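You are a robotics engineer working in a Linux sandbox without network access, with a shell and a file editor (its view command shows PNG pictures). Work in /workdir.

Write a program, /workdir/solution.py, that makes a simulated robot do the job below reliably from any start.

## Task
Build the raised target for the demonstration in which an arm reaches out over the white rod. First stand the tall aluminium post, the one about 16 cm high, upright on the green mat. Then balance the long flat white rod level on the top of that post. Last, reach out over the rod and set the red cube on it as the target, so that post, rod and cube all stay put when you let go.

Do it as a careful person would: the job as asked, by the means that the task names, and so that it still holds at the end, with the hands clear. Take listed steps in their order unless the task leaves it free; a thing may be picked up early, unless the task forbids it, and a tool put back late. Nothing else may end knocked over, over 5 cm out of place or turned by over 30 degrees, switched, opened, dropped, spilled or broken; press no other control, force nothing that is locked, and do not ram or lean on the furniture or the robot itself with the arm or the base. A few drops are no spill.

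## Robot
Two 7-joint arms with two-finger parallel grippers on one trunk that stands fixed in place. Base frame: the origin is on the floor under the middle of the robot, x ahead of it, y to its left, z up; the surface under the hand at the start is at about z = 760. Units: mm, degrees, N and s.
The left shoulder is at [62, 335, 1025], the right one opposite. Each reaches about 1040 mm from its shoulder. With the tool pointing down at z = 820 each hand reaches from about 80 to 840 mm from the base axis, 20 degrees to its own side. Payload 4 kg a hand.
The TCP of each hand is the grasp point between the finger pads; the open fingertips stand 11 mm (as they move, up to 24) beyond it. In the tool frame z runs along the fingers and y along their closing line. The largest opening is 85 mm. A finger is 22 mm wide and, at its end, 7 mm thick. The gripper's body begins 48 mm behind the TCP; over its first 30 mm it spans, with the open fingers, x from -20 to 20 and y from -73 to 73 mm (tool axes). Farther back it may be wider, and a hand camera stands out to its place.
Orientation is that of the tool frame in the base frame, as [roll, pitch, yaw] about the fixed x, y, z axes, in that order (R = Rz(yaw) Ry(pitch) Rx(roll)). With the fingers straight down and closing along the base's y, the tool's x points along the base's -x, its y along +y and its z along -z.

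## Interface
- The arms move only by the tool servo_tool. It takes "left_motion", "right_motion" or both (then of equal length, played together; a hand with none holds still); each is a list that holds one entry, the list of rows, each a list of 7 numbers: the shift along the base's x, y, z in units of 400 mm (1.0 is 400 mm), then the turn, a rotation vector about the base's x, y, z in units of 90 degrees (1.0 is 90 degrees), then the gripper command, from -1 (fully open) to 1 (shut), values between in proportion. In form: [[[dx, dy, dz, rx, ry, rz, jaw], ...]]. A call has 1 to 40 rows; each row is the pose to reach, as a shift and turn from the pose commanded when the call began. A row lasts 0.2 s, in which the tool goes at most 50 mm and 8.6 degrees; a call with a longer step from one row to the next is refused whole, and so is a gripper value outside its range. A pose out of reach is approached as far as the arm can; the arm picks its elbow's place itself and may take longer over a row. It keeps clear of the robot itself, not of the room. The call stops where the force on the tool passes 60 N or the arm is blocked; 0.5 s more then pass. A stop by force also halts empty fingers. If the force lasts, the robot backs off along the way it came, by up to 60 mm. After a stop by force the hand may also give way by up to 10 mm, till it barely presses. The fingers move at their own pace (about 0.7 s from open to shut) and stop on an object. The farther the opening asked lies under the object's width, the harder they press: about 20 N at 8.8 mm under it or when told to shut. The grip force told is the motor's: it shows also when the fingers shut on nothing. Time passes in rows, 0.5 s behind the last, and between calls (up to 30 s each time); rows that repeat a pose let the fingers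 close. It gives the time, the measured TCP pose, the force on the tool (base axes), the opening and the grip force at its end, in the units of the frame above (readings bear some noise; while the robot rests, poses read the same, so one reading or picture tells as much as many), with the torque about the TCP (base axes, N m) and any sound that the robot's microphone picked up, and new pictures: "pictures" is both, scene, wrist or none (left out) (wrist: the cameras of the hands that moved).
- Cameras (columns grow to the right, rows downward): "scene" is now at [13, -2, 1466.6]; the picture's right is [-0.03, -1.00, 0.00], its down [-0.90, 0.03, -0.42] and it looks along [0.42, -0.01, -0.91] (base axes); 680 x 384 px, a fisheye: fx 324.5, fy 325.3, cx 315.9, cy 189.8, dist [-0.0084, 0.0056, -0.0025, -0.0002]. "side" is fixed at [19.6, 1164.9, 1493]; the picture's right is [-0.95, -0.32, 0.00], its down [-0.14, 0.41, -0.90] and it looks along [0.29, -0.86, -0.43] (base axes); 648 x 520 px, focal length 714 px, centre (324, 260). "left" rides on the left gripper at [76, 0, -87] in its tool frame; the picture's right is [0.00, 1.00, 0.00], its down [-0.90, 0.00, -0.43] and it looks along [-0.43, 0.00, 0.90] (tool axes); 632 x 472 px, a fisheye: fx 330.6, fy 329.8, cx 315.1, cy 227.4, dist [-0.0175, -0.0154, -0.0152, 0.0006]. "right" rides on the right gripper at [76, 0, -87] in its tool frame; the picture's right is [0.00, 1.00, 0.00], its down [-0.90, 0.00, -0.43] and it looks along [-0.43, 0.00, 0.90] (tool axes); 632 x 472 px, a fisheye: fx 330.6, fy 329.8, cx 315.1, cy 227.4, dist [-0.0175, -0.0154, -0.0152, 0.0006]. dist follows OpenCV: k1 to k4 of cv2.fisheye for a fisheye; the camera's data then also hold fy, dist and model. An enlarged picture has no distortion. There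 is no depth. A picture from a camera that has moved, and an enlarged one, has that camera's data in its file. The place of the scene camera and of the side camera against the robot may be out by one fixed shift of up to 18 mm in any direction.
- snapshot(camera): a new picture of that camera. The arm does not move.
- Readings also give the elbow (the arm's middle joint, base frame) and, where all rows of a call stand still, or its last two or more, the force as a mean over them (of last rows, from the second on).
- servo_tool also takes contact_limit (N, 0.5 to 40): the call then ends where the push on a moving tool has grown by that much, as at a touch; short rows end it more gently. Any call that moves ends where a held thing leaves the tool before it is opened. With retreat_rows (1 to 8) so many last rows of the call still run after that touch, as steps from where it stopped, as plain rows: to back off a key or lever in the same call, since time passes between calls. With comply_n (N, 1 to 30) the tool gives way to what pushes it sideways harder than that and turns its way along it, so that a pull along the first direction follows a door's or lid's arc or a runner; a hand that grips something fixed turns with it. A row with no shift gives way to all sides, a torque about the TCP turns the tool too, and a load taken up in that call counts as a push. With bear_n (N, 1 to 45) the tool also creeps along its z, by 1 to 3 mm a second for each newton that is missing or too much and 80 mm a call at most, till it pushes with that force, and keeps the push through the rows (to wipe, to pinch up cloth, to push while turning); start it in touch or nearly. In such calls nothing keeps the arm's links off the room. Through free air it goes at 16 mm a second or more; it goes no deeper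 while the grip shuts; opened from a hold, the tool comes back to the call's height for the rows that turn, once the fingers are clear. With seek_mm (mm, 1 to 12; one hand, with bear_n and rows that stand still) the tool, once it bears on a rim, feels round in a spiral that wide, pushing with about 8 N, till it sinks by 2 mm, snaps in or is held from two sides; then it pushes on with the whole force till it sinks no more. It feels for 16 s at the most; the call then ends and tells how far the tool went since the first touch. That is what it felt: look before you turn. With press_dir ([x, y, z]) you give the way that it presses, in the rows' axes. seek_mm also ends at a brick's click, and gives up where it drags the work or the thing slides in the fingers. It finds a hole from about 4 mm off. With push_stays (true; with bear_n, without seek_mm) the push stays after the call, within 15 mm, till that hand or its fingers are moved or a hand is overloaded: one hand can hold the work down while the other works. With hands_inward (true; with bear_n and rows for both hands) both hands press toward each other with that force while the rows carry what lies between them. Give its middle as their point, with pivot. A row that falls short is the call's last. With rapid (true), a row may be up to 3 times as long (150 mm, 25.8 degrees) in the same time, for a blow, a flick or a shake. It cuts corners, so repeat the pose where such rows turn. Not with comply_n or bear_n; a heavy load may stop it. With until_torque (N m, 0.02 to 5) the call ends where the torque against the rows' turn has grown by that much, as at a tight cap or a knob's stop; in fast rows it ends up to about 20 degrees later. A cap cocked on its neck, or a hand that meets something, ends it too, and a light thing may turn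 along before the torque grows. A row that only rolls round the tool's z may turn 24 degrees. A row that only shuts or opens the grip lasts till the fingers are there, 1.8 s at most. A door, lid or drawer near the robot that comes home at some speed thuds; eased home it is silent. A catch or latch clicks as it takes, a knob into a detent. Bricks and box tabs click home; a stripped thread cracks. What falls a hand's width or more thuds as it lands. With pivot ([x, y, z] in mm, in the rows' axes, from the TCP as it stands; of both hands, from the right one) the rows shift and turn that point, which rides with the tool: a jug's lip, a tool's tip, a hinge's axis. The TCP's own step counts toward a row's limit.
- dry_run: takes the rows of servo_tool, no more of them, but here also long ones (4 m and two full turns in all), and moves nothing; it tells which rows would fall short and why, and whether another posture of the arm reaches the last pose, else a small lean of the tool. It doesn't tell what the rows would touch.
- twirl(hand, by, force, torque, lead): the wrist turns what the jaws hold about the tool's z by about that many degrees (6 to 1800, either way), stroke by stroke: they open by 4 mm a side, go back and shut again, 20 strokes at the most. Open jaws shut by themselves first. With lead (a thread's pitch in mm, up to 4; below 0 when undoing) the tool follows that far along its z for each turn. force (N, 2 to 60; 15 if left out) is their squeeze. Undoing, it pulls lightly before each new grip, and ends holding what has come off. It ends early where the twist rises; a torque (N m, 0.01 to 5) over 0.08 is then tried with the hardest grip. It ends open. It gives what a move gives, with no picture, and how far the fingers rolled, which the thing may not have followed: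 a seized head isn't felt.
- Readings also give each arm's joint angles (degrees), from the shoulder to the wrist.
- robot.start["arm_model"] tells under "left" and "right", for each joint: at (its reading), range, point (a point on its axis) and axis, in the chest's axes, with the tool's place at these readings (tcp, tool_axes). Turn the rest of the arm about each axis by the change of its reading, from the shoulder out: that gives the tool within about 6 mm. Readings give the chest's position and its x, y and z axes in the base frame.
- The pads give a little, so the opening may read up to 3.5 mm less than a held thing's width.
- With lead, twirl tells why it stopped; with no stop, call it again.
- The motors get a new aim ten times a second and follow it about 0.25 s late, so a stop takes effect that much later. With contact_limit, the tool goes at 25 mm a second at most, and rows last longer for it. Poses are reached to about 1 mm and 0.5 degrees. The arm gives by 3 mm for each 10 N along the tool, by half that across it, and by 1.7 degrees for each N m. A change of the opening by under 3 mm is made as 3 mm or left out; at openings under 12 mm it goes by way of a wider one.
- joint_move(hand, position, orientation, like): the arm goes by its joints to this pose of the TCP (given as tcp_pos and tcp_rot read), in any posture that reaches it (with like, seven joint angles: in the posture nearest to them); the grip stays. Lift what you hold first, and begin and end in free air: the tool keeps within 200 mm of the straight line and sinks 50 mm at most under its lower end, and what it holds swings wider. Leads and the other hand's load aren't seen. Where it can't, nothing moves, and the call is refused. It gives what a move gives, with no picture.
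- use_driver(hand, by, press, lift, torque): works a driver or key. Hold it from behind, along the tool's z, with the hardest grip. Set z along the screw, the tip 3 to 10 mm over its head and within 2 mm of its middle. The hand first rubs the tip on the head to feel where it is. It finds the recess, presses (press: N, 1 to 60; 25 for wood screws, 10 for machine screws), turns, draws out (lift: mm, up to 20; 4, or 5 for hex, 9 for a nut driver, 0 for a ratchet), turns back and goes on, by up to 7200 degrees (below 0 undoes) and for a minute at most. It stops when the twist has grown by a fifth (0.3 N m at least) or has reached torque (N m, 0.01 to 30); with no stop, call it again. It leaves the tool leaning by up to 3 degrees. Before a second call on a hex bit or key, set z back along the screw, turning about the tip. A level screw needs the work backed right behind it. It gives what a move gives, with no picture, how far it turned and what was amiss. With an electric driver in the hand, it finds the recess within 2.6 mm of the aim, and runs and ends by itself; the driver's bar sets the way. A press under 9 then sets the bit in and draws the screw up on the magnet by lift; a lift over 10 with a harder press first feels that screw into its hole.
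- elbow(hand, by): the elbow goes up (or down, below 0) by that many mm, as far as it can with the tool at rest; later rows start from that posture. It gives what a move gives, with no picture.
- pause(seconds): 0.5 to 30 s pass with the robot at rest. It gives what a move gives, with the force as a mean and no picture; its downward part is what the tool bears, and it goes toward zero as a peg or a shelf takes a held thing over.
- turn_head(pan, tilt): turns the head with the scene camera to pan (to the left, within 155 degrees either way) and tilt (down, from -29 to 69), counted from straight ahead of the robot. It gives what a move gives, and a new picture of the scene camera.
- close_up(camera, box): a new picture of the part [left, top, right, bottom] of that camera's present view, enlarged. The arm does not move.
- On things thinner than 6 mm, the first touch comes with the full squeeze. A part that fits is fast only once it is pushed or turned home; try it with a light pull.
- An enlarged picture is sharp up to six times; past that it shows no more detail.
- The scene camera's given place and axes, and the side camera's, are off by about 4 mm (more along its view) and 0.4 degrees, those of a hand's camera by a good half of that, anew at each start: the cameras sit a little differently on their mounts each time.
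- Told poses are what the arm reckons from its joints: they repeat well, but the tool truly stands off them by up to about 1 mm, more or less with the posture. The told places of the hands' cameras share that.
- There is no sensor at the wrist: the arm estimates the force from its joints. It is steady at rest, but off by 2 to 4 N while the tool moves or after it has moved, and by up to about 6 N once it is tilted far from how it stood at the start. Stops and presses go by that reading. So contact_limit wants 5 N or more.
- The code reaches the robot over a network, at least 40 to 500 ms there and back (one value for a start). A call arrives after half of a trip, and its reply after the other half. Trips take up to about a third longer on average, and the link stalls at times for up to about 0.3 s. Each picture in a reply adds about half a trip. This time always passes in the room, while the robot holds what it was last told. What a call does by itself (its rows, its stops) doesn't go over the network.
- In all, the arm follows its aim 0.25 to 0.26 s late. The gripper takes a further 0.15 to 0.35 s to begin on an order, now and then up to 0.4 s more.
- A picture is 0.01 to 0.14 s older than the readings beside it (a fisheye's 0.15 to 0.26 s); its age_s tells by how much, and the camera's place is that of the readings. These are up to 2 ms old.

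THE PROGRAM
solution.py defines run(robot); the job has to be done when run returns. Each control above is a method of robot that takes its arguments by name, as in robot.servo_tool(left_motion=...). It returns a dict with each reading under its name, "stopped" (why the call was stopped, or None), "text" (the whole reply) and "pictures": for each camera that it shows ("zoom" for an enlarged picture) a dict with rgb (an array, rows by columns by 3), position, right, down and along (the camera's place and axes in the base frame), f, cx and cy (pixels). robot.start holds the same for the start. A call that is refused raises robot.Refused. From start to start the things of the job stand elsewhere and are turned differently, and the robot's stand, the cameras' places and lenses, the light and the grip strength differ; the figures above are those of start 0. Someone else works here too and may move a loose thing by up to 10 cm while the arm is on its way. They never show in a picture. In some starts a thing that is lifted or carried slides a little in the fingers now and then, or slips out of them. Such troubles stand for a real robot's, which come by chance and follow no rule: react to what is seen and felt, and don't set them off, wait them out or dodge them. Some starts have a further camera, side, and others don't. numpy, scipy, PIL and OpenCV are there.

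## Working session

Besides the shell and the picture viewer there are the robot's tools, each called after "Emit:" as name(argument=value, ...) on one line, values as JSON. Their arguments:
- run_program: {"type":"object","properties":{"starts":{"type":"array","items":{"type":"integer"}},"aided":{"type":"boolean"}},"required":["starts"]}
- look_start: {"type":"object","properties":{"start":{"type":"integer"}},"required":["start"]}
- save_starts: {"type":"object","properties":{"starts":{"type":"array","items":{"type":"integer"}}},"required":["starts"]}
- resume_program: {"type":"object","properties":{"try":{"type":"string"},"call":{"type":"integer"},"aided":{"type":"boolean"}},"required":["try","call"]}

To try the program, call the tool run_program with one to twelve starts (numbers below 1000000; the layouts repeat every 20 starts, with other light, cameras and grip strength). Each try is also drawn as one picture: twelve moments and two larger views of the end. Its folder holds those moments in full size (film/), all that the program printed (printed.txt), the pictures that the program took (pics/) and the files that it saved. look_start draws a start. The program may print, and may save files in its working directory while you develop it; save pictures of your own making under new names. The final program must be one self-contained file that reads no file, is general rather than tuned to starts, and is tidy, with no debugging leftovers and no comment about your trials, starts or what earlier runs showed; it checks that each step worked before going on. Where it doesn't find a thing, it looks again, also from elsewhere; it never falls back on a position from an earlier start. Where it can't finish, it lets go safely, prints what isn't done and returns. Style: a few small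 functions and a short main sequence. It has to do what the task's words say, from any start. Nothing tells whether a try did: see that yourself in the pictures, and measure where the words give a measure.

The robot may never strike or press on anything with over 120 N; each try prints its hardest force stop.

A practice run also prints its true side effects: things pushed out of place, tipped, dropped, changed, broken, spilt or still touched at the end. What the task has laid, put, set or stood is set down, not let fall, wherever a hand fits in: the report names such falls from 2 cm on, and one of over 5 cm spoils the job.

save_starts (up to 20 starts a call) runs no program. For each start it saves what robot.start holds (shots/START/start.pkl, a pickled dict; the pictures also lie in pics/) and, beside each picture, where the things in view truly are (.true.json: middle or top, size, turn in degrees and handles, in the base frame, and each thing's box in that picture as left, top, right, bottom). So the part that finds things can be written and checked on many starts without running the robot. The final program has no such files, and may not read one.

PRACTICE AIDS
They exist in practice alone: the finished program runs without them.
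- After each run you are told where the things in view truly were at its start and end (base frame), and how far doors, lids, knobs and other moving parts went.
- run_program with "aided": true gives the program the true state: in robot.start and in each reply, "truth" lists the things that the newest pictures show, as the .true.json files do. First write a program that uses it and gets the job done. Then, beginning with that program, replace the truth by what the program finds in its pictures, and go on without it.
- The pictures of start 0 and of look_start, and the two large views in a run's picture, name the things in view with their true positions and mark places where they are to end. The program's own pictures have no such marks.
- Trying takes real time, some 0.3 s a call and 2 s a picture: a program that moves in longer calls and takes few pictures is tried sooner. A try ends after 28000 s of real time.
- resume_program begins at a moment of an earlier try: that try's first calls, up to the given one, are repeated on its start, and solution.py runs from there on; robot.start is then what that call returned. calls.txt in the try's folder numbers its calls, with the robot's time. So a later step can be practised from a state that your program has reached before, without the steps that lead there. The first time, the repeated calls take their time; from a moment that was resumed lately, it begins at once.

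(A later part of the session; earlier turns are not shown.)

View /workdir/dev/m_scene_0.png

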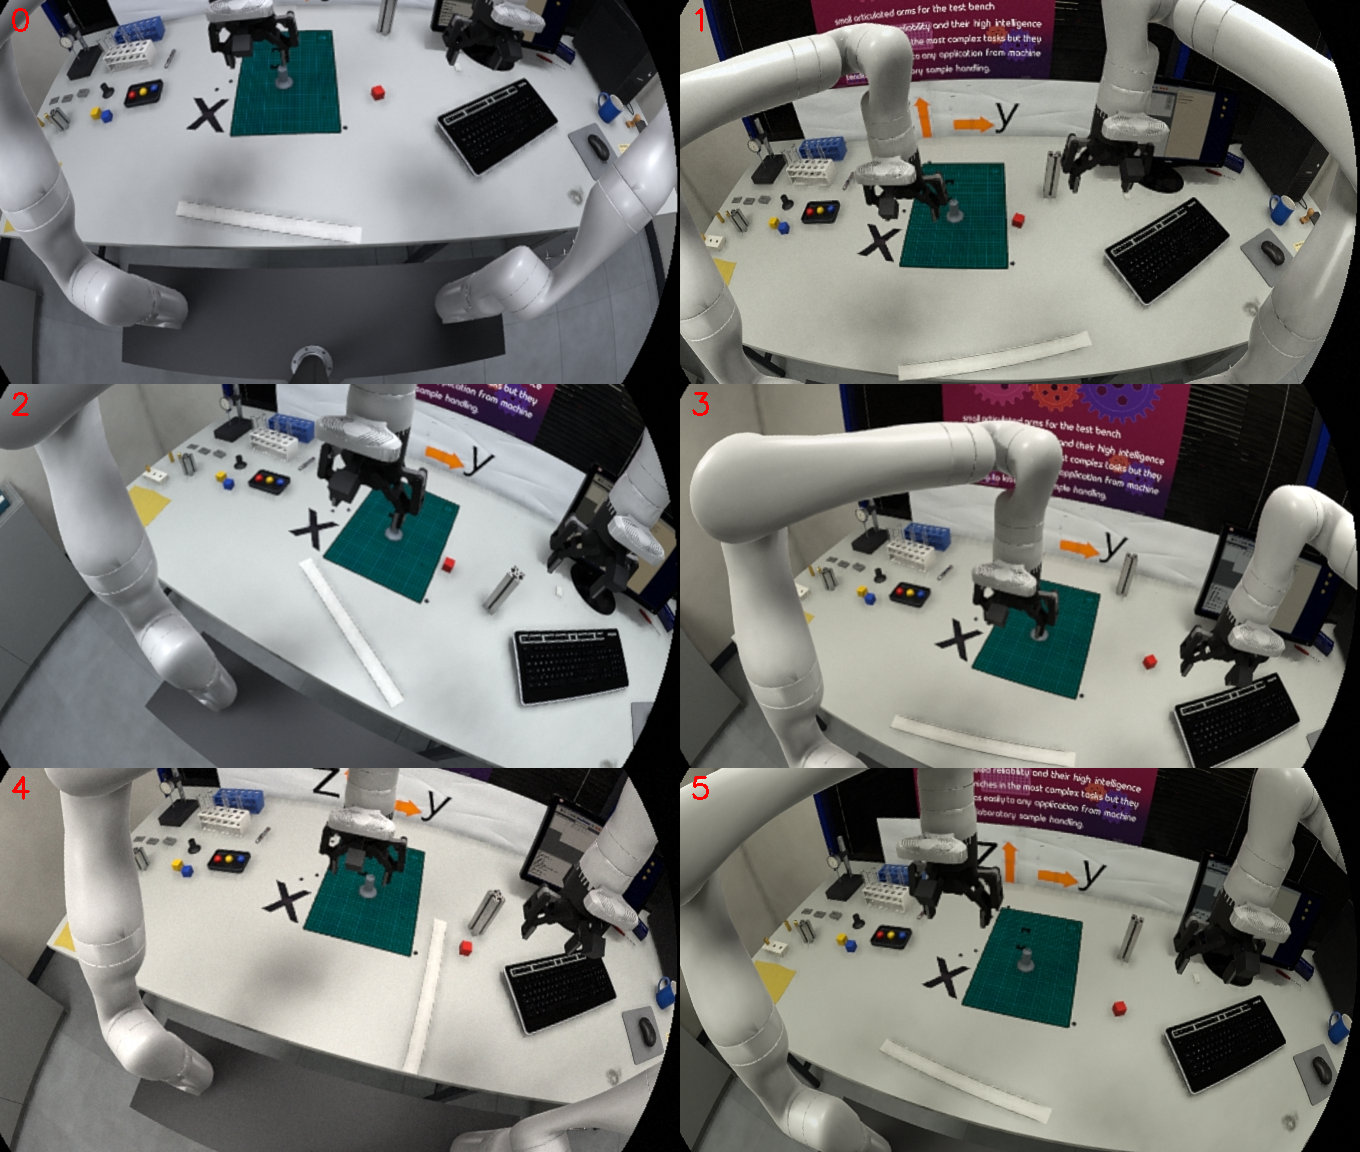

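View /workdir/dev/m_side_0.png

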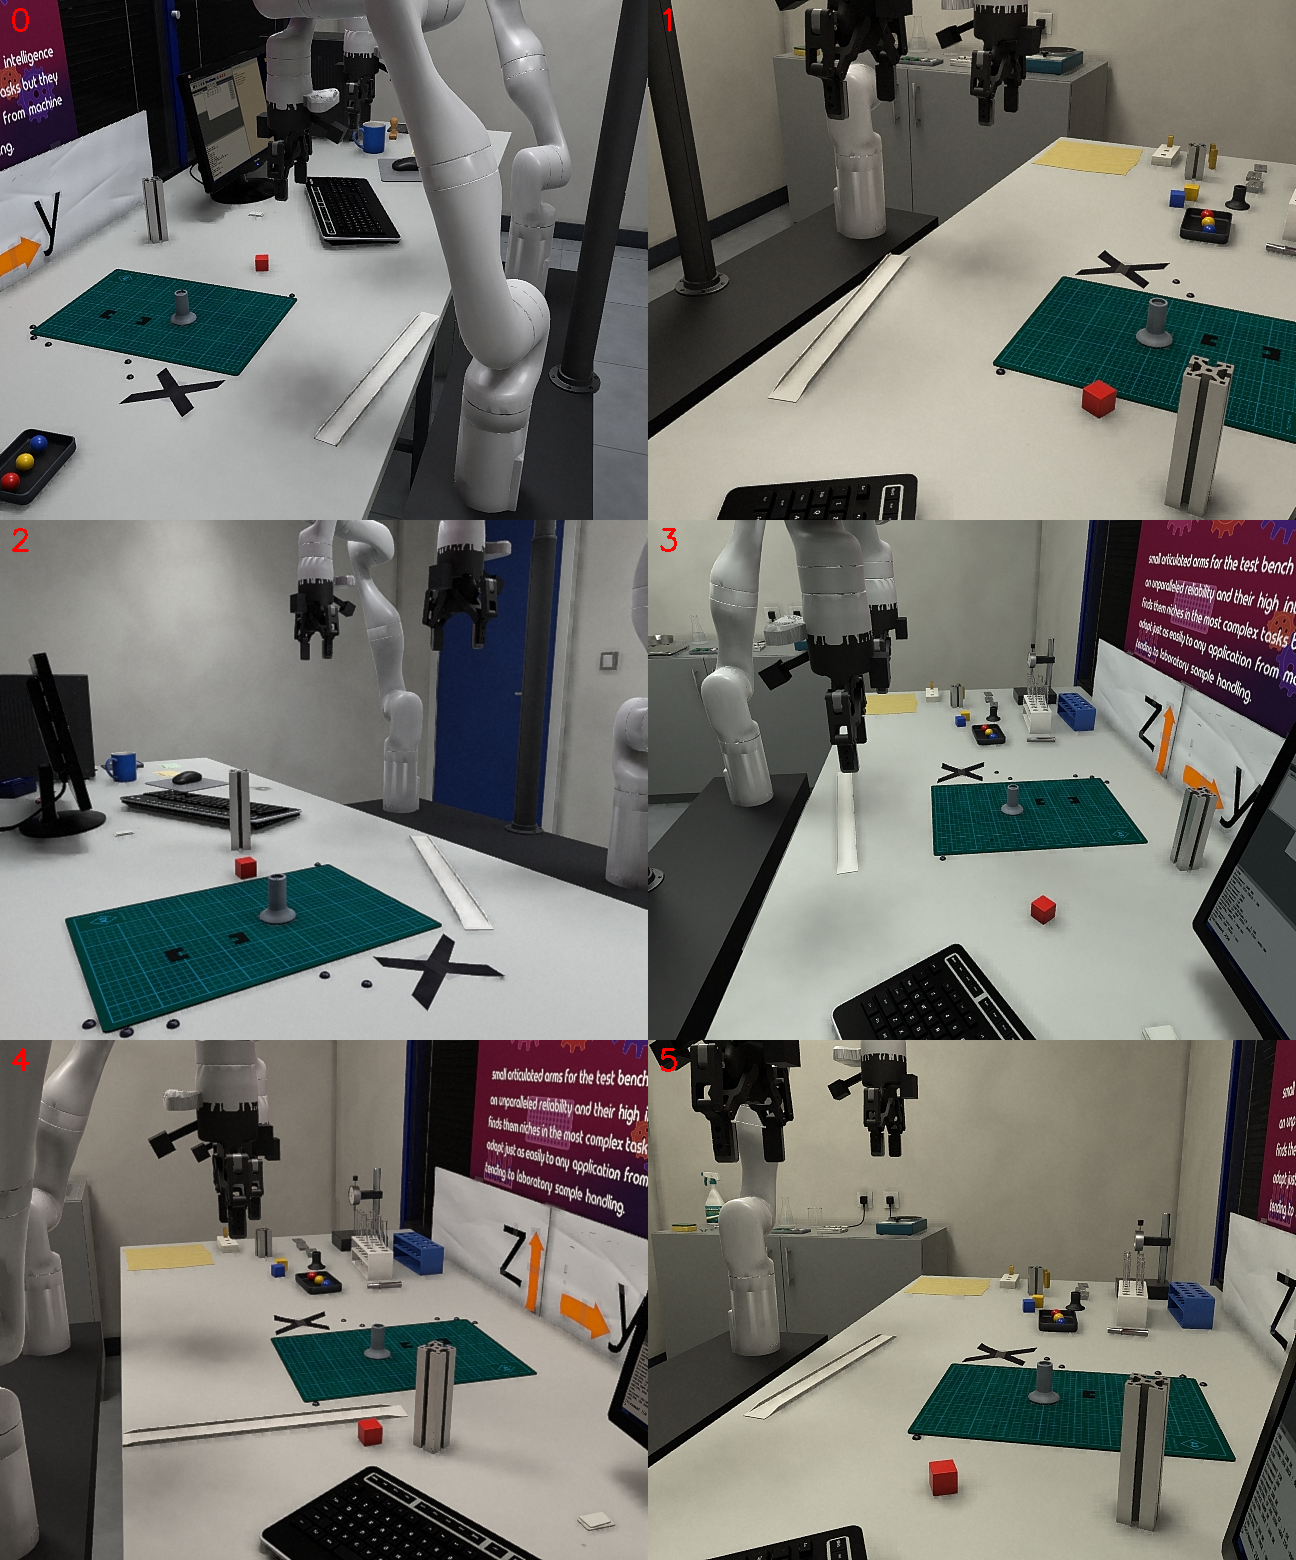

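View /workdir/dev/m_scene_1.png

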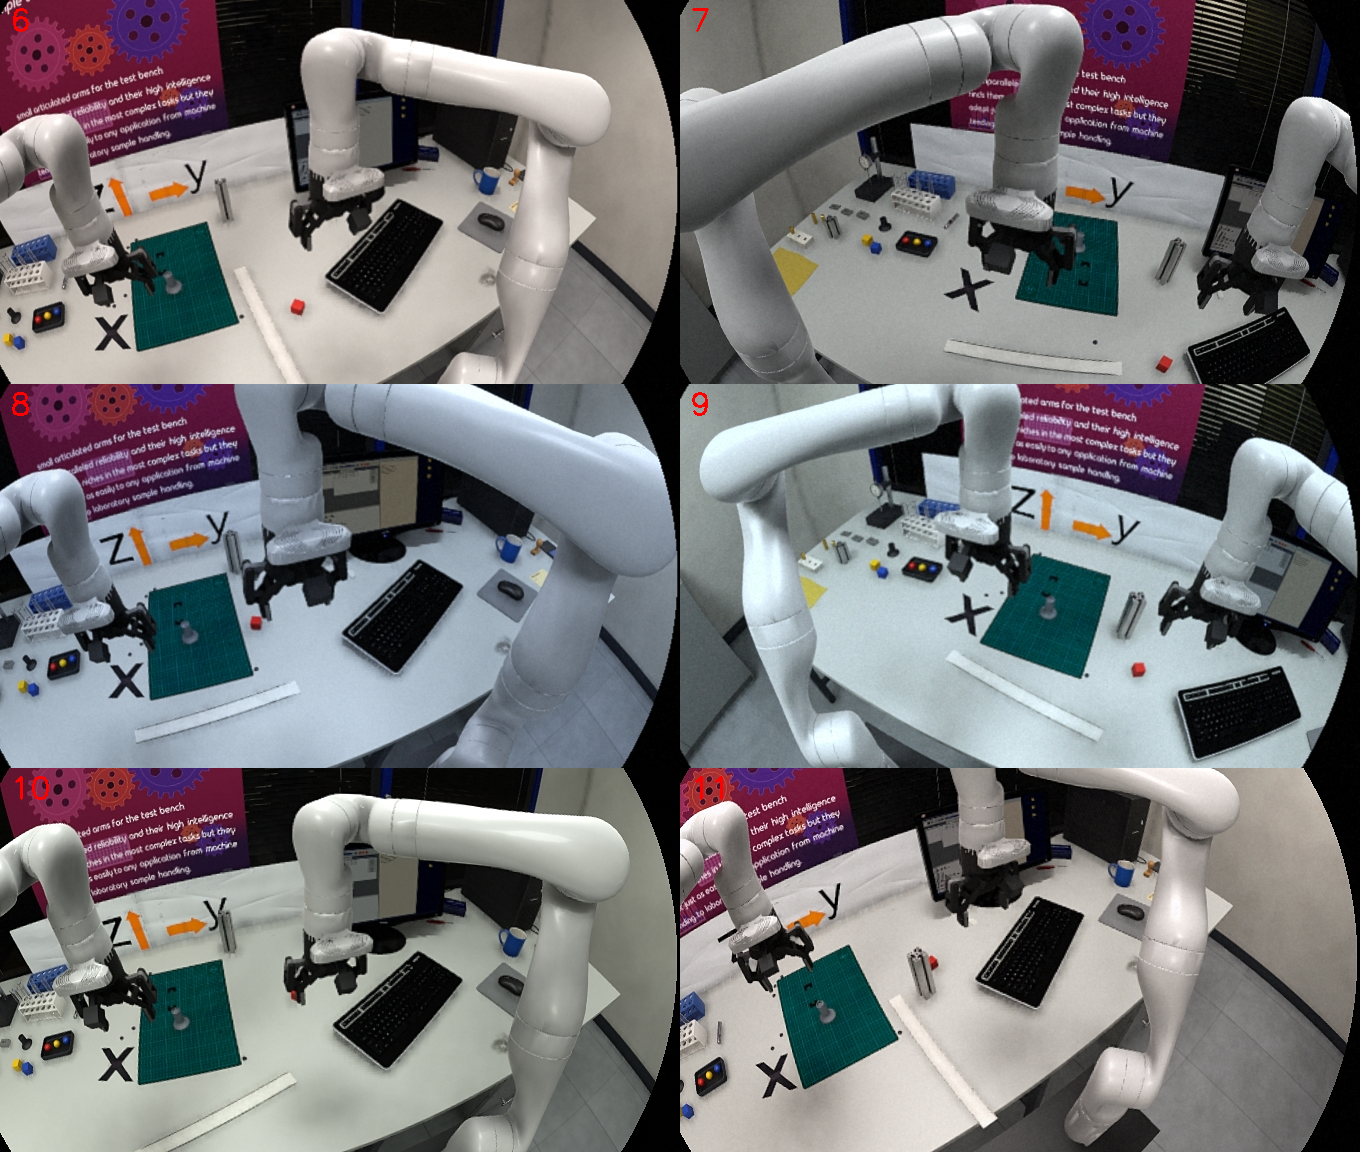

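View /workdir/dev/m_scene_2.png

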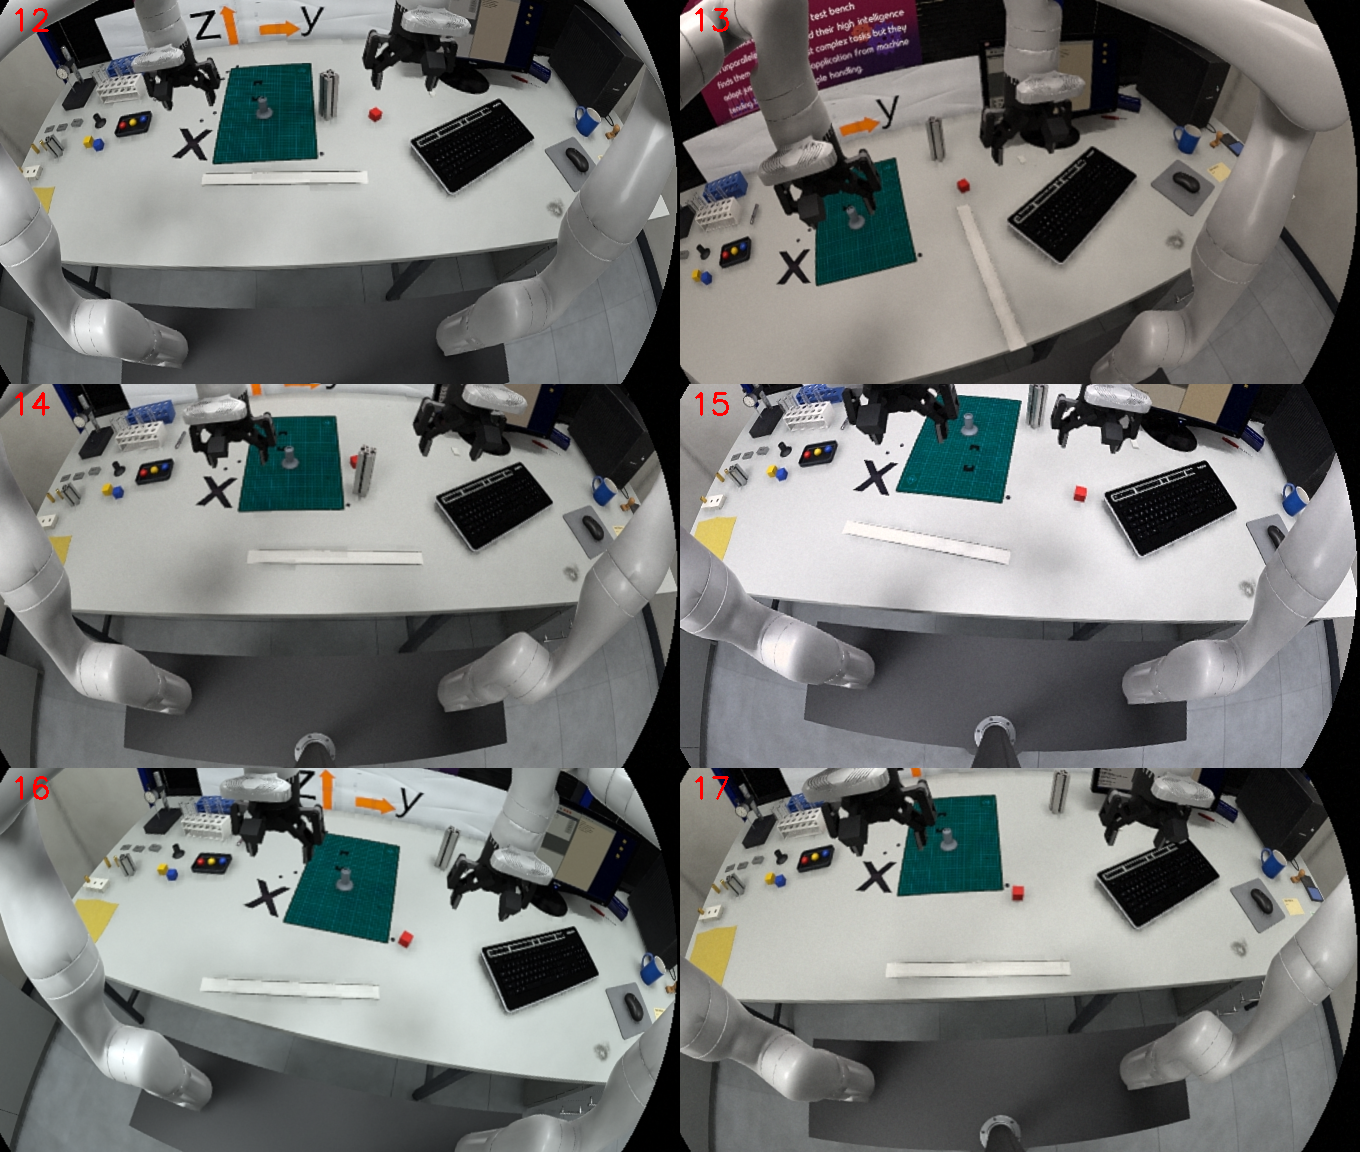

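```bash
cd /workdir; cat > solution.py <<'E'
import numpy as np, pickle
from scipy.spatial.transform import Rotation as Rot
def project(p,P):
    d=np.asarray(P,float)-p['position']; x,y,z=d@p['right'],d@p['down'],d@p['along']
    if p.get('model')=='fisheye':
        r=np.hypot(x,y); t=np.arctan2(r,z); k=p['dist']; s=t*(1+k[0]*t**2+k[1]*t**4+k[2]*t**6+k[3]*t**8)/r
    else: s=1/z
    return np.array([p['cx']+p['f']*x*s,p['cy']+p.get('fy',p['f'])*y*s])
class A:
    pass
def run(robot):
    st=[robot.start]
    T={t['name']:t for t in robot.start['truth']}
    print(type(robot.start['truth']),[a for a in dir(robot) if not a.startswith('_')])
    def move(h,pos,R,jaw=-1,**k):
        p0=np.array(st[0][h+'_tcp_pos']); R0=Rot.from_euler('xyz',st[0][h+'_tcp_rot'],degrees=True)
        d=np.array(pos)-p0; rv=(R*R0.inv()).as_rotvec(degrees=True)
        n=int(max(np.linalg.norm(d)/40,np.linalg.norm(rv)/8))+1
        rows=[list(d*i/n/400)+list(rv*i/n/90)+[jaw] for i in range(1,n+1)]
        r=robot.dry_run(**{h+'_motion':[rows]}); print('DRY',{a:b for a,b in r.items() if a!='truth'})
        st[0]=robot.servo_tool(**{h+'_motion':[rows]},**k); print(st[0]['text'],st[0]['stopped']); print(list(st[0]))
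    def zoom(cam,P,w,h):
        p=robot.snapshot(camera=cam)['pictures'][cam]
        u,v=project(p,P)
        r=robot.close_up(camera=cam,box=[int(u-w),int(v-h),int(u+w),int(v+h)])
        z=r['pictures']['zoom']; print({a:(b.shape if a=='rgb' else b) for a,b in z.items()}, r['text'])
    down=lambda yaw,tilt=0: Rot.from_euler('z',yaw,degrees=True)*Rot.from_euler('y',-tilt,degrees=True)*Rot.from_euler('x',180,degrees=True)
    move('left',[300,450,1150],down(180))
    r=robot.turn_head(pan=0,tilt=52); print(r['text'])
    zoom('scene',T['aluminium profile post']['centre'],40,40)
    zoom('scene',T['white rod']['centre'],110,40)
    zoom('scene',T['green grid mat']['centre'],160,80)
    rod=np.array(T['white rod']['centre']); a=np.radians(T['white rod']['yaw']); u=np.array([np.cos(a),np.sin(a),0])
    end=rod+227*u*(1 if u[1]<0 else -1)
    move('right',[400,-200,1050],down(90))
    move('right',end+[0,-60,70],down(-90+180),pictures='wrist')
    zoom('right',end,90,70)
    move('right',rod+[0,0,200],down(10),pictures='wrist')
    post=np.array(T['aluminium profile post']['centre'])
    move('right',[500,-200,1050],down(0,45),pictures='wrist')
    move('right',post+[-80,0,130],down(0,55),pictures='wrist')
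    zoom('right',post+[0,0,70],90,70)
    r=robot.dry_run(right_motion=[[[1,0,0,0,0,0,-1]]]); print({a:b for a,b in r.items() if a!='truth'})
    r=robot.dry_run(right_motion=[[[-.5,0,0,0,0,0,-1],[-.5,0,0,0,0,1.5,-1],[-.5,0,0,0,0,3,-1]]]); print({a:b for a,b in r.items() if a!='truth'})
E
```

```text
(no output)
```

Emit:
run_program(starts=[1], aided=true)

```text
start 1: the program ran to its end; ended at 21 s after 25 calls; force stops 0; side effects: none; picture: runs/002_start1/film.png
truly, at the start (base frame, mm): aluminium profile post middle [800.0, -184.0, 840.0], turned 87.0 degrees; green grid mat middle [736.0, 110.0, 761.0], turned -90.0 degrees; white rod middle [259.0, -6.0, 764.0], turned -79.0 degrees; aluminium post top top [800.0, -184.0, 920.0], turned 85.0 degrees; red cube middle [671.0, -74.0, 775.0], turned 65.0 degrees; grey ball stand middle [699.0, 117.0, 794.0], turned -90.0 degrees; paper letter x middle [598.0, 337.0, 762.0], turned -90.0 degrees; esc key middle [507.0, -349.0, 793.0], slid to -0.0 (shut 0.0, open 3.0); grave key middle [487.0, -359.0, 791.0], slid to -0.0 (shut 0.0, open 3.0); media web key middle [535.0, -340.0, 793.0], slid to -0.0 (shut 0.0, open 1.0); tab key middle [472.0, -372.0, 790.0], slid to -0.0 (shut 0.0, open 3.0); one key middle [496.0, -376.0, 791.0], slid to -0.0 (shut 0.0, open 3.0); caps key middle [456.0, -382.0, 788.0], slid to -0.0 (shut 0.0, open 3.0); media mail key middle [543.0, -357.0, 793.0], slid to -0.0 (shut 0.0, open 1.0); shift key middle [442.0, -395.0, 787.0], slid to -0.0 (shut 0.0, open 3.0); letter q key middle [483.0, -393.0, 790.0], slid to -0.0 (shut 0.0, open 3.0)
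truly, at the end (base frame, mm): aluminium profile post middle [800.0, -184.0, 840.0], turned 87.0 degrees; green grid mat middle [736.0, 110.0, 761.0], turned -90.0 degrees; white rod middle [259.0, -6.0, 764.0], turned -79.0 degrees; aluminium post top top [800.0, -184.0, 920.0], turned 85.0 degrees; red cube middle [671.0, -74.0, 775.0], turned 65.0 degrees; media web key middle [535.0, -340.0, 793.0], slid to -0.0 (shut 0.0, open 1.0); media mail key middle [543.0, -357.0, 793.0], slid to -0.0 (shut 0.0, open 1.0); media find key middle [552.0, -374.0, 793.0], slid to -0.0 (shut 0.0, open 1.0); media files key middle [561.0, -391.0, 793.0], slid to -0.0 (shut 0.0, open 1.0); esc key middle [507.0, -349.0, 793.0], slid to -0.0 (shut 0.0, open 3.0); media back key middle [572.0, -414.0, 793.0], slid to -0.0 (shut 0.0, open 1.0); function one key middle [524.0, -383.0, 793.0], slid to -0.0 (shut 0.0, open 3.0); media play key middle [581.0, -432.0, 793.0], slid to -0.0 (shut 0.0, open 1.0); function two key middle [532.0, -400.0, 793.0], slid to -0.0 (shut 0.0, open 3.0); grave key middle [487.0, -359.0, 791.0], slid to -0.0 (shut 0.0, open 3.0); function three key middle [541.0, -417.0, 793.0], slid to -0.0 (shut 0.0, open 3.0)
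truly, parts that move: esc key slides from 0 (shut) to 3 (open) mm: -0 at the start, -0 to -0 on the way, -0 at the end; grave key slides from 0 (shut) to 3 (open) mm: -0 at the start, -0 to -0 on the way, -0 at the end; media web key slides from 0 (shut) to 1 (open) mm: -0 at the start, -0 to -0 on the way, -0 at the end; tab key slides from 0 (shut) to 3 (open) mm: -0 at the start, -0 to -0 on the way, -0 at the end; one key slides from 0 (shut) to 3 (open) mm: -0 at the start, -0 to -0 on the way, -0 at the end; caps key slides from 0 (shut) to 3 (open) mm: -0 at the start, -0 to -0 on the way, -0 at the end; media mail key slides from 0 (shut) to 1 (open) mm: -0 at the start, -0 to -0 on the way, -0 at the end; shift key slides from 0 (shut) to 3 (open) mm: -0 at the start, -0 to -0 on the way, -0 at the end
n', 'chest axes', 'head pan, tilt', 'truth', 'pictures']
DRY {'stopped': None, 'text': 'every row is in reach', 'every row is in reach': '', 'pictures': {}}
clock: 20.2
left_tcp_pos: [299.8, 449.9, 1149.8]
left_tcp_rot: [-180.0, 0.1, 180.0]
left_contact_force: [1.5, 1.0, -0.8]
left_torque: [-0.17, 0.25, 0.1]
left_gripper_width: 85.1
left_grip_force: 0.0
left_joint angles: [-94.3, 36.7, -122.0, 92.0, 31.9, 106.7, 156.4]
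left_elbow: [26.9, 575.0, 1365.0]
right_tcp_pos: [720.2, -183.2, 970.2]
right_tcp_rot: [-180.0, -55.1, -0.2]
right_contact_force: [0.0, 0.4, 1.2]
right_torque: [-0.06, 0.2, -0.56]
right_gripper_width: 85.1
right_grip_force: 0.0
right_joint angles: [59.7, 46.3, 64.4, 107.7, 59.1, -22.1, -94.1]
right_elbow: [222.9, -67.8, 1311.1]
right joints allow a turn about the tool's z of: [320.0, -350.0]
chest position: [0.1, 0.0, 1024.9]
chest axes: [[1.0, 0.0, -0.0001], [0.0, 1.0, 0.0], [0.0001, 0.0, 1.0]]
head pan, tilt: [0.1, 52.0] None
['stopped', 'text', 'clock', 'left_tcp_pos', 'left_tcp_rot', 'left_contact_force', 'left_torque', 'left_gripper_width', 'left_grip_force', 'left_joint angles', 'left_elbow', 'right_tcp_pos', 'right_tcp_rot', 'right_contact_force', 'right_torque', 'right_gripper_width', 'right_grip_force', 'right_joint angles', 'right_elbow', "right joints allow a turn about the tool's z of", 'chest position', 'chest axes', 'head pan, tilt', 'truth', 'pictures']
{'position': array([ 692.2, -183.6, 1080.9]), 'right': array([-1.9e-03, -1.0e+00,  9.0e-04]), 'down': array([-0.8682,  0.0013, -0.4964]), 'along': array([ 0.4964, -0.0017, -0.8682]), 'f': 1102.6, 'cx': 316.1, 'cy': 371.5, 'age_s': 0.178, 'rgb': (632, 632, 3)} 3.34 times; it has an f, cx and cy of its own
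{'stopped': None, 'text': 'right hand would fall short: row 1 (row 1: joint 4 at its end (1 is at the shoulder); short by 95.0 mm and 0.0 degrees; no clear posture reaches the last pose from here)', 'right hand would fall short': 'row 1 (row 1: joint 4 at its end (1 is at the shoulder); short by 95.0 mm and 0.0 degrees; no clear posture reaches the last pose from here)', 'pictures': {}}
{'stopped': None, 'text': 'right hand would fall short: row 3 (row 3: joint 5, 6 at its end (1 is at the shoulder); short by 1.0 mm and 121.0 degrees; another posture of the arm reaches the last pose)', 'right hand would fall short': 'row 3 (row 3: joint 5, 6 at its end (1 is at the shoulder); short by 1.0 mm and 121.0 degrees; another posture of the arm reaches the last pose)', 'pictures': {}}
```

```bash
cd /workdir; ls runs/002_start1 runs/002_start1/pics; cat runs/002_start1/calls.txt | cut -c1-200; grep -E "DRY|position'|times|angles|allow|class" runs/002_start1/printed.txt | grep -v left_joint | cut -c1-330
```

```text
runs/002_start1:
calls.txt
film
film.png
pics
printed.txt
solution.py

runs/002_start1/pics:
000_left.json
000_left.png
000_right.json
000_right.png
000_scene.json
000_scene.png
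000_side.json
000_side.png
003_scene.json
003_scene.png
004_scene.json
004_scene.png
005_zoom.json
005_zoom.png
006_scene.json
006_scene.png
007_zoom.json
007_zoom.png
008_scene.json
008_scene.png
009_zoom.json
009_zoom.png
013_right.json
013_right.png
015_right.json
015_right.png
016_zoom.json
016_zoom.png
018_right.json
018_right.png
020_right.json
020_right.png
023_right.json
023_right.png
024_right.json
024_right.png
025_zoom.json
025_zoom.png
1 0.2 s dry_run
2 3.8 s servo_tool
3 5.0 s turn_head
4 5.2 s snapshot
5 5.3 s close_up
6 5.5 s snapshot
7 5.7 s close_up
8 6.0 s snapshot
9 6.1 s close_up
10 6.3 s dry_run
11 9.3 s servo_tool
12 9.5 s dry_run
13 11.6 s servo_tool
14 11.8 s snapshot
15 12.0 s close_up
16 12.2 s dry_run
17 15.2 s servo_tool
18 15.4 s dry_run
19 17.8 s servo_tool
20 18.0 s dry_run
21 20.2 s servo_tool
22 20.4 s snapshot
23 20.5 s close_up
24 20.7 s dry_run
25 20.8 s dry_run
<class 'list'> ['Refused', 'start']
DRY {'stopped': None, 'text': 'every row is in reach', 'every row is in reach': '', 'pictures': {}}
right_joint angles: [-1.6, 13.2, -31.8, 75.5, 6.9, 93.2, 150.8]
left joints allow a turn about the tool's z of: [30.0, -360.0]
right_joint angles: [-1.5, 13.2, -31.8, 75.5, 6.9, 93.2, 150.7]
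{'position': array([3.100e+01, 1.000e-01, 1.484e+03]), 'right': array([ 0.0016, -1.    ,  0.    ]), 'down': array([-0.7881, -0.0012, -0.6155]), 'along': array([ 0.6155,  0.001 , -0.7881]), 'f': 2511.6, 'cx': -146.6, 'cy': 895.3, 'age_s': 0.202, 'rgb': (680, 680, 3)} 7.74 times; it has an f, cx and cy of its own
{'position': array([3.100e+01, 1.000e-01, 1.484e+03]), 'right': array([ 0.0016, -1.    ,  0.    ]), 'down': array([-0.7881, -0.0012, -0.6155]), 'along': array([ 0.6155,  0.001 , -0.7881]), 'f': 882.9, 'cx': 332.8, 'cy': -3.7, 'age_s': 0.194, 'rgb': (680, 680, 3)} 2.72 times; it has an f, cx and cy of its own
{'position': array([3.100e+01, 1.000e-01, 1.484e+03]), 'right': array([ 0.0016, -1.    ,  0.    ]), 'down': array([-0.7881, -0.0012, -0.6155]), 'along': array([ 0.6155,  0.001 , -0.7881]), 'f': 590.6, 'cx': 428.1, 'cy': 420.5, 'age_s': 0.196, 'rgb': (680, 680, 3)} 1.82 times; it has an f, cx and cy of its own
DRY {'stopped': None, 'text': 'every row is in reach', 'every row is in reach': '', 'pictures': {}}
right_joint angles: [4.3, 9.4, -19.4, 96.1, 3.3, 75.3, 65.4]
right joints allow a turn about the tool's z of: [240.0, -110.0]
DRY {'stopped': None, 'text': 'every row is in reach', 'every row is in reach': '', 'pictures': {}}
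right_joint angles: [-1.8, 16.7, -13.7, 139.4, 9.9, 24.6, 70.0]
right joints allow a turn about the tool's z of: [360.0, -200.0]
{'position': array([ 301.3, -213.3,  919.6]), 'right': array([1.   , 0.008, 0.003]), 'down': array([ 0.0059, -0.9008,  0.4341]), 'along': array([ 0.0062, -0.434 , -0.9008]), 'f': 992.0, 'cx': 312.3, 'cy': 711.0, 'age_s': 0.184, 'rgb': (632, 632, 3)} 3.00 times; it has an f, cx and cy of its own
DRY {'stopped': None, 'text': 'every row is in reach', 'every row is in reach': '', 'pictures': {}}
right_joint angles: [69.3, 14.8, 13.6, 105.5, -3.5, 60.0, -44.5]
right joints allow a turn about the tool's z of: [160.0, -290.0]
DRY {'stopped': None, 'text': 'every row is in reach', 'every row is in reach': '', 'pictures': {}}
right_joint angles: [55.9, -1.4, 25.9, 125.1, 55.1, 25.8, -74.0]
right joints allow a turn about the tool's z of: [100.0, -250.0]
DRY {'stopped': None, 'text': 'every row is in reach', 'every row is in reach': '', 'pictures': {}}
right_joint angles: [59.7, 46.3, 64.4, 107.7, 59.1, -22.1, -94.1]
right joints allow a turn about the tool's z of: [320.0, -350.0]
{'position': array([ 692.2, -183.6, 1080.9]), 'right': array([-1.9e-03, -1.0e+00,  9.0e-04]), 'down': array([-0.8682,  0.0013, -0.4964]), 'along': array([ 0.4964, -0.0017, -0.8682]), 'f': 1102.6, 'cx': 316.1, 'cy': 371.5, 'age_s': 0.178, 'rgb': (632, 632, 3)} 3.34 times; it has an f, cx and cy of its own
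```

```bash
cd /workdir; cat > dev/mont.py <<'E'
import sys,cv2,numpy as np
def mont(out,ims,cols=3,W=None):
    ims=[cv2.imread(i) if isinstance(i,str) else i for i in ims]
    if W: ims=[cv2.resize(i,(W,int(i.shape[0]*W/i.shape[1])),interpolation=cv2.INTER_AREA) for i in ims]
    rows=[]
    Wm=max(i.shape[1] for i in ims)
    while len(ims)%cols: ims.append(np.zeros((1,1,3),np.uint8))
    for k in range(0,len(ims),cols):
        H=max(i.shape[0] for i in ims[k:k+cols])
        rows.append(np.hstack([cv2.copyMakeBorder(i,0,H-i.shape[0],0,Wm-i.shape[1],0) for i in ims[k:k+cols]]))
    cv2.imwrite(out,np.vstack(rows))
if __name__=='__main__':
    mont(sys.argv[1],sys.argv[4:],int(sys.argv[2]),int(sys.argv[3]) or None)
E
P=runs/002_start1/pics; python3 dev/mont.py dev/a.png 3 560 $P/005_zoom.png $P/016_zoom.png $P/025_zoom.png $P/018_right.png $P/020_right.png $P/023_right.png $P/003_scene.png $P/013_right.png $P/007_zoom.png
```

```text
(no output)
```

View /workdir/dev/a.png

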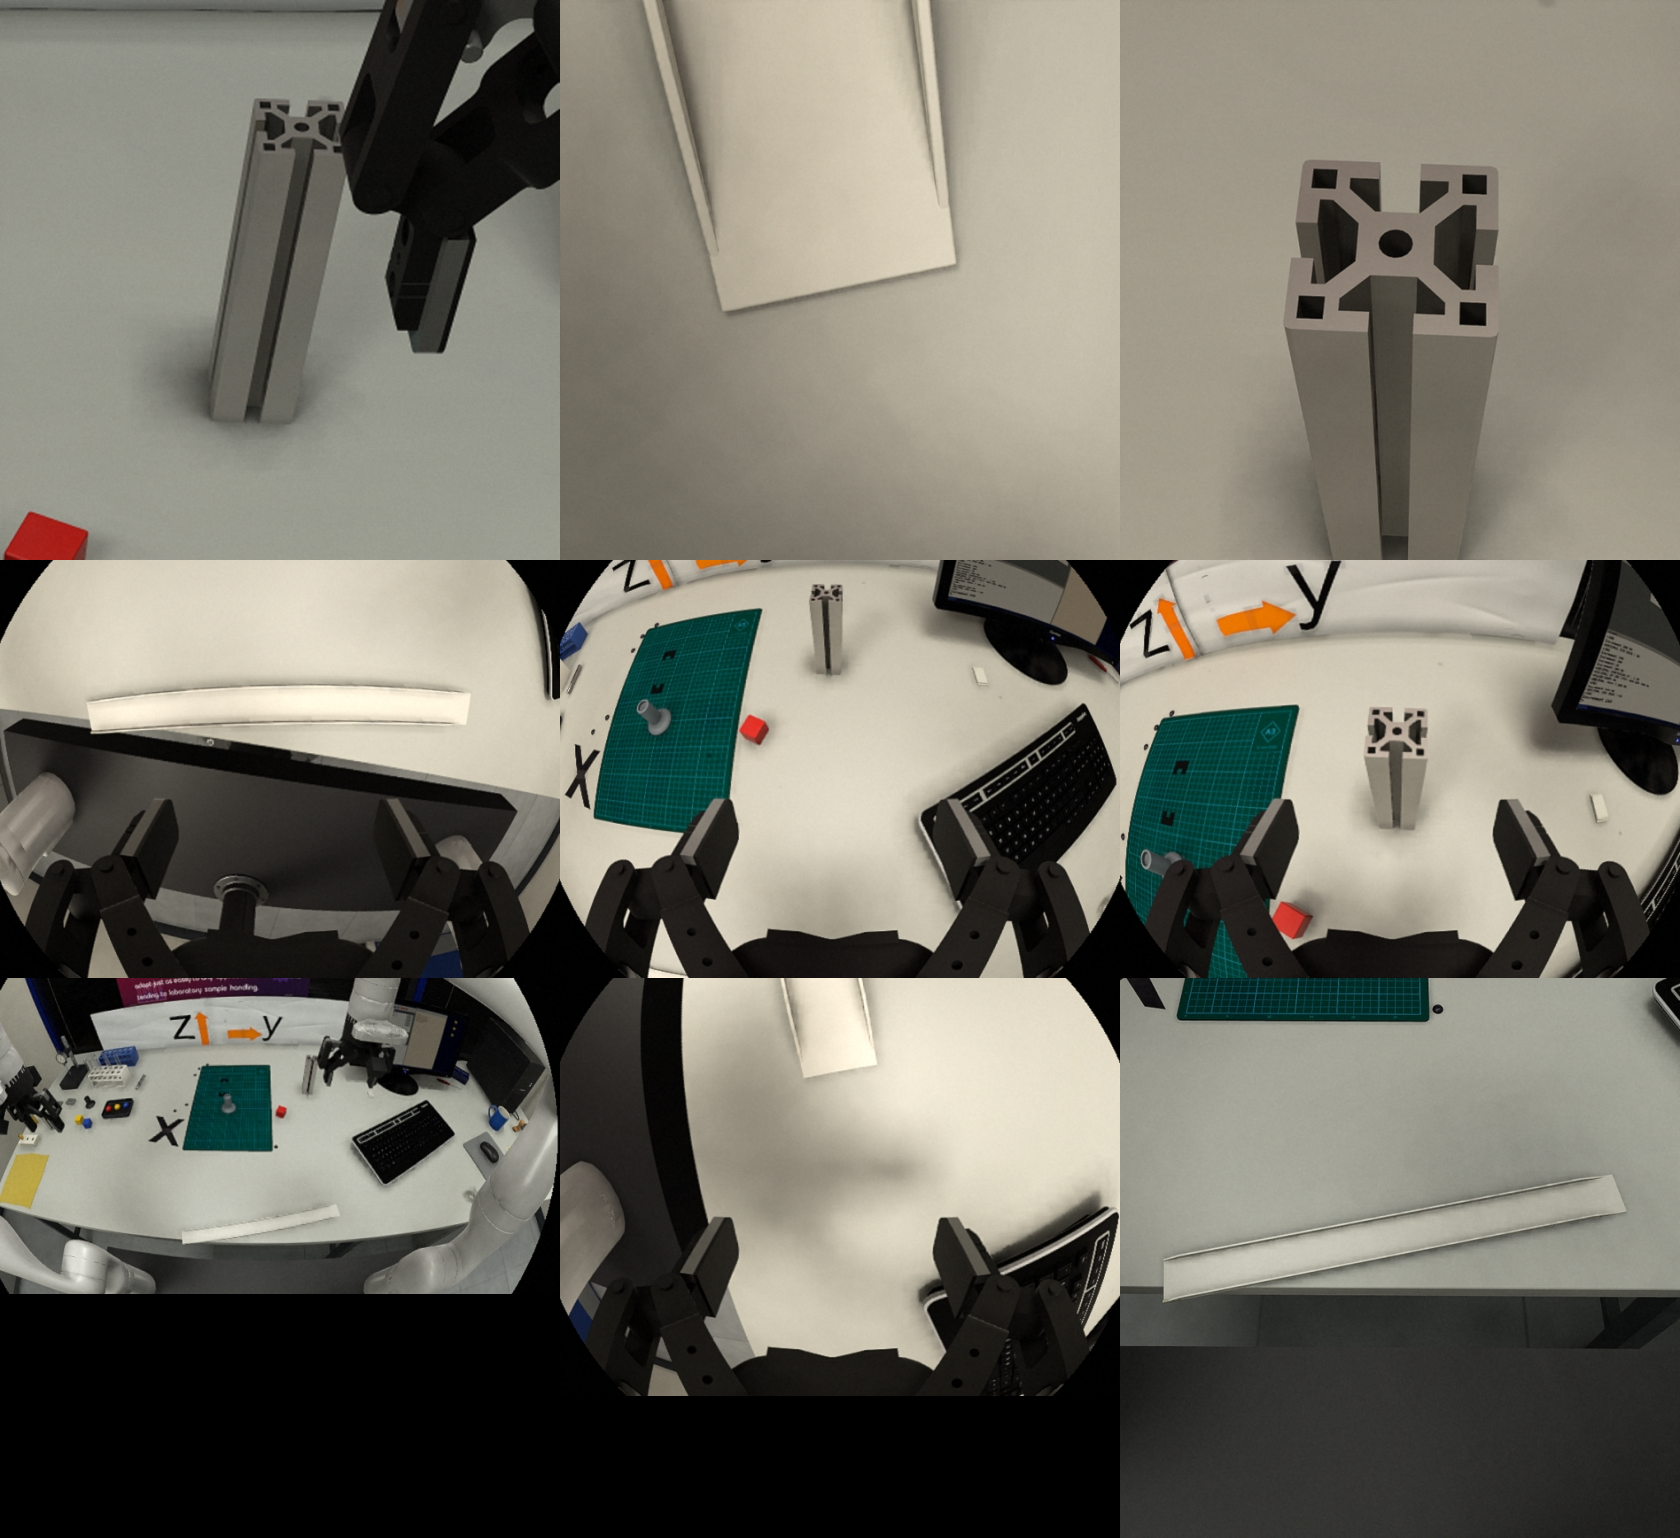

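```bash
cd /workdir; cat > dev/geo.py <<'E'
import json,cv2,numpy as np,pickle
def load(path):
    p={k:(np.array(v) if isinstance(v,list) else v) for k,v in json.load(open(path+'.json')).items()}
    p['rgb']=cv2.imread(path+'.png')[:,:,::-1].copy(); return p
def project(p,P):
    d=np.asarray(P,float)-p['position']; x,y,z=d@p['right'],d@p['down'],d@p['along']
    if p.get('model')=='fisheye':
        r=np.hypot(x,y)+1e-9; t=np.arctan2(r,z); k=p['dist']; s=t*(1+k[0]*t**2+k[1]*t**4+k[2]*t**6+k[3]*t**8)/r
    else: s=1/z
    return np.stack([p['cx']+p['f']*x*s,p['cy']+p.get('fy',p['f'])*y*s],-1)
def ray(p,uv):
    x=(uv[0]-p['cx'])/p['f']; y=(uv[1]-p['cy'])/p.get('fy',p['f'])
    if p.get('model')=='fisheye':
        x,y=cv2.fisheye.undistortPoints(np.array([[[x,y]]]),np.eye(3),np.array(p['dist']))[0,0]
    d=x*p['right']+y*p['down']+p['along']; return d/np.linalg.norm(d)
def tri(*obs):
    A=0;b=0
    for p,uv in obs:
        d=ray(p,uv); M=np.eye(3)-np.outer(d,d); A=A+M; b=b+M@p['position']
    return np.linalg.solve(A,b)
def onz(p,uv,z):
    d=ray(p,uv); return p['position']+d*(z-p['position'][2])/d[2]
def top(p,z,x0,x1,y0,y1,s=1):
    X,Y=np.meshgrid(np.arange(x1,x0,-s),np.arange(y1,y0,-s),indexing='ij')
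    uv=project(p,np.stack([X,Y,0*X+z],-1)).astype(np.float32)
    return cv2.remap(p['rgb'],uv[...,0],uv[...,1],cv2.INTER_CUBIC)
E
python3 - <<'E'
import sys; sys.path.insert(0,'dev')
from geo import *; from mont import mont
P='runs/002_start1/pics/'
a=load(P+'020_right'); b=load(P+'023_right'); z=load(P+'025_zoom')
k=632/560
print('monitor lower left',tri((a,((935-560)*k,(606-560)*k)),(b,((1553-1120)*k,(722-560)*k))))
print('board foot',onz(b,((1400-1120)*k,(634-560)*k),760), 'stand',onz(a,((1025-560)*k,(682-560)*k),760))
t=top(z,920,770,830,-214,-154,0.1)
s4=load('shots/4/pics/000_side'); s2=load('shots/2/pics/000_side')
c=cv2.resize(s4['rgb'][0:210,130:310],None,fx=3,fy=3,interpolation=cv2.INTER_CUBIC)
c2=cv2.resize(load('shots/3/pics/000_side')['rgb'][50:260,90:280],None,fx=3,fy=3,interpolation=cv2.INTER_CUBIC)
mont('dev/a.png',[t[:,:,::-1],c[:,:,::-1],c2[:,:,::-1]],3)
E
```

```text
monitor lower left [ 875.87932281 -357.70297953  852.14590954]
board foot [1147.30320621 -186.08675895  760.        ] stand [ 805.09516021 -574.72767528  760.        ]
```

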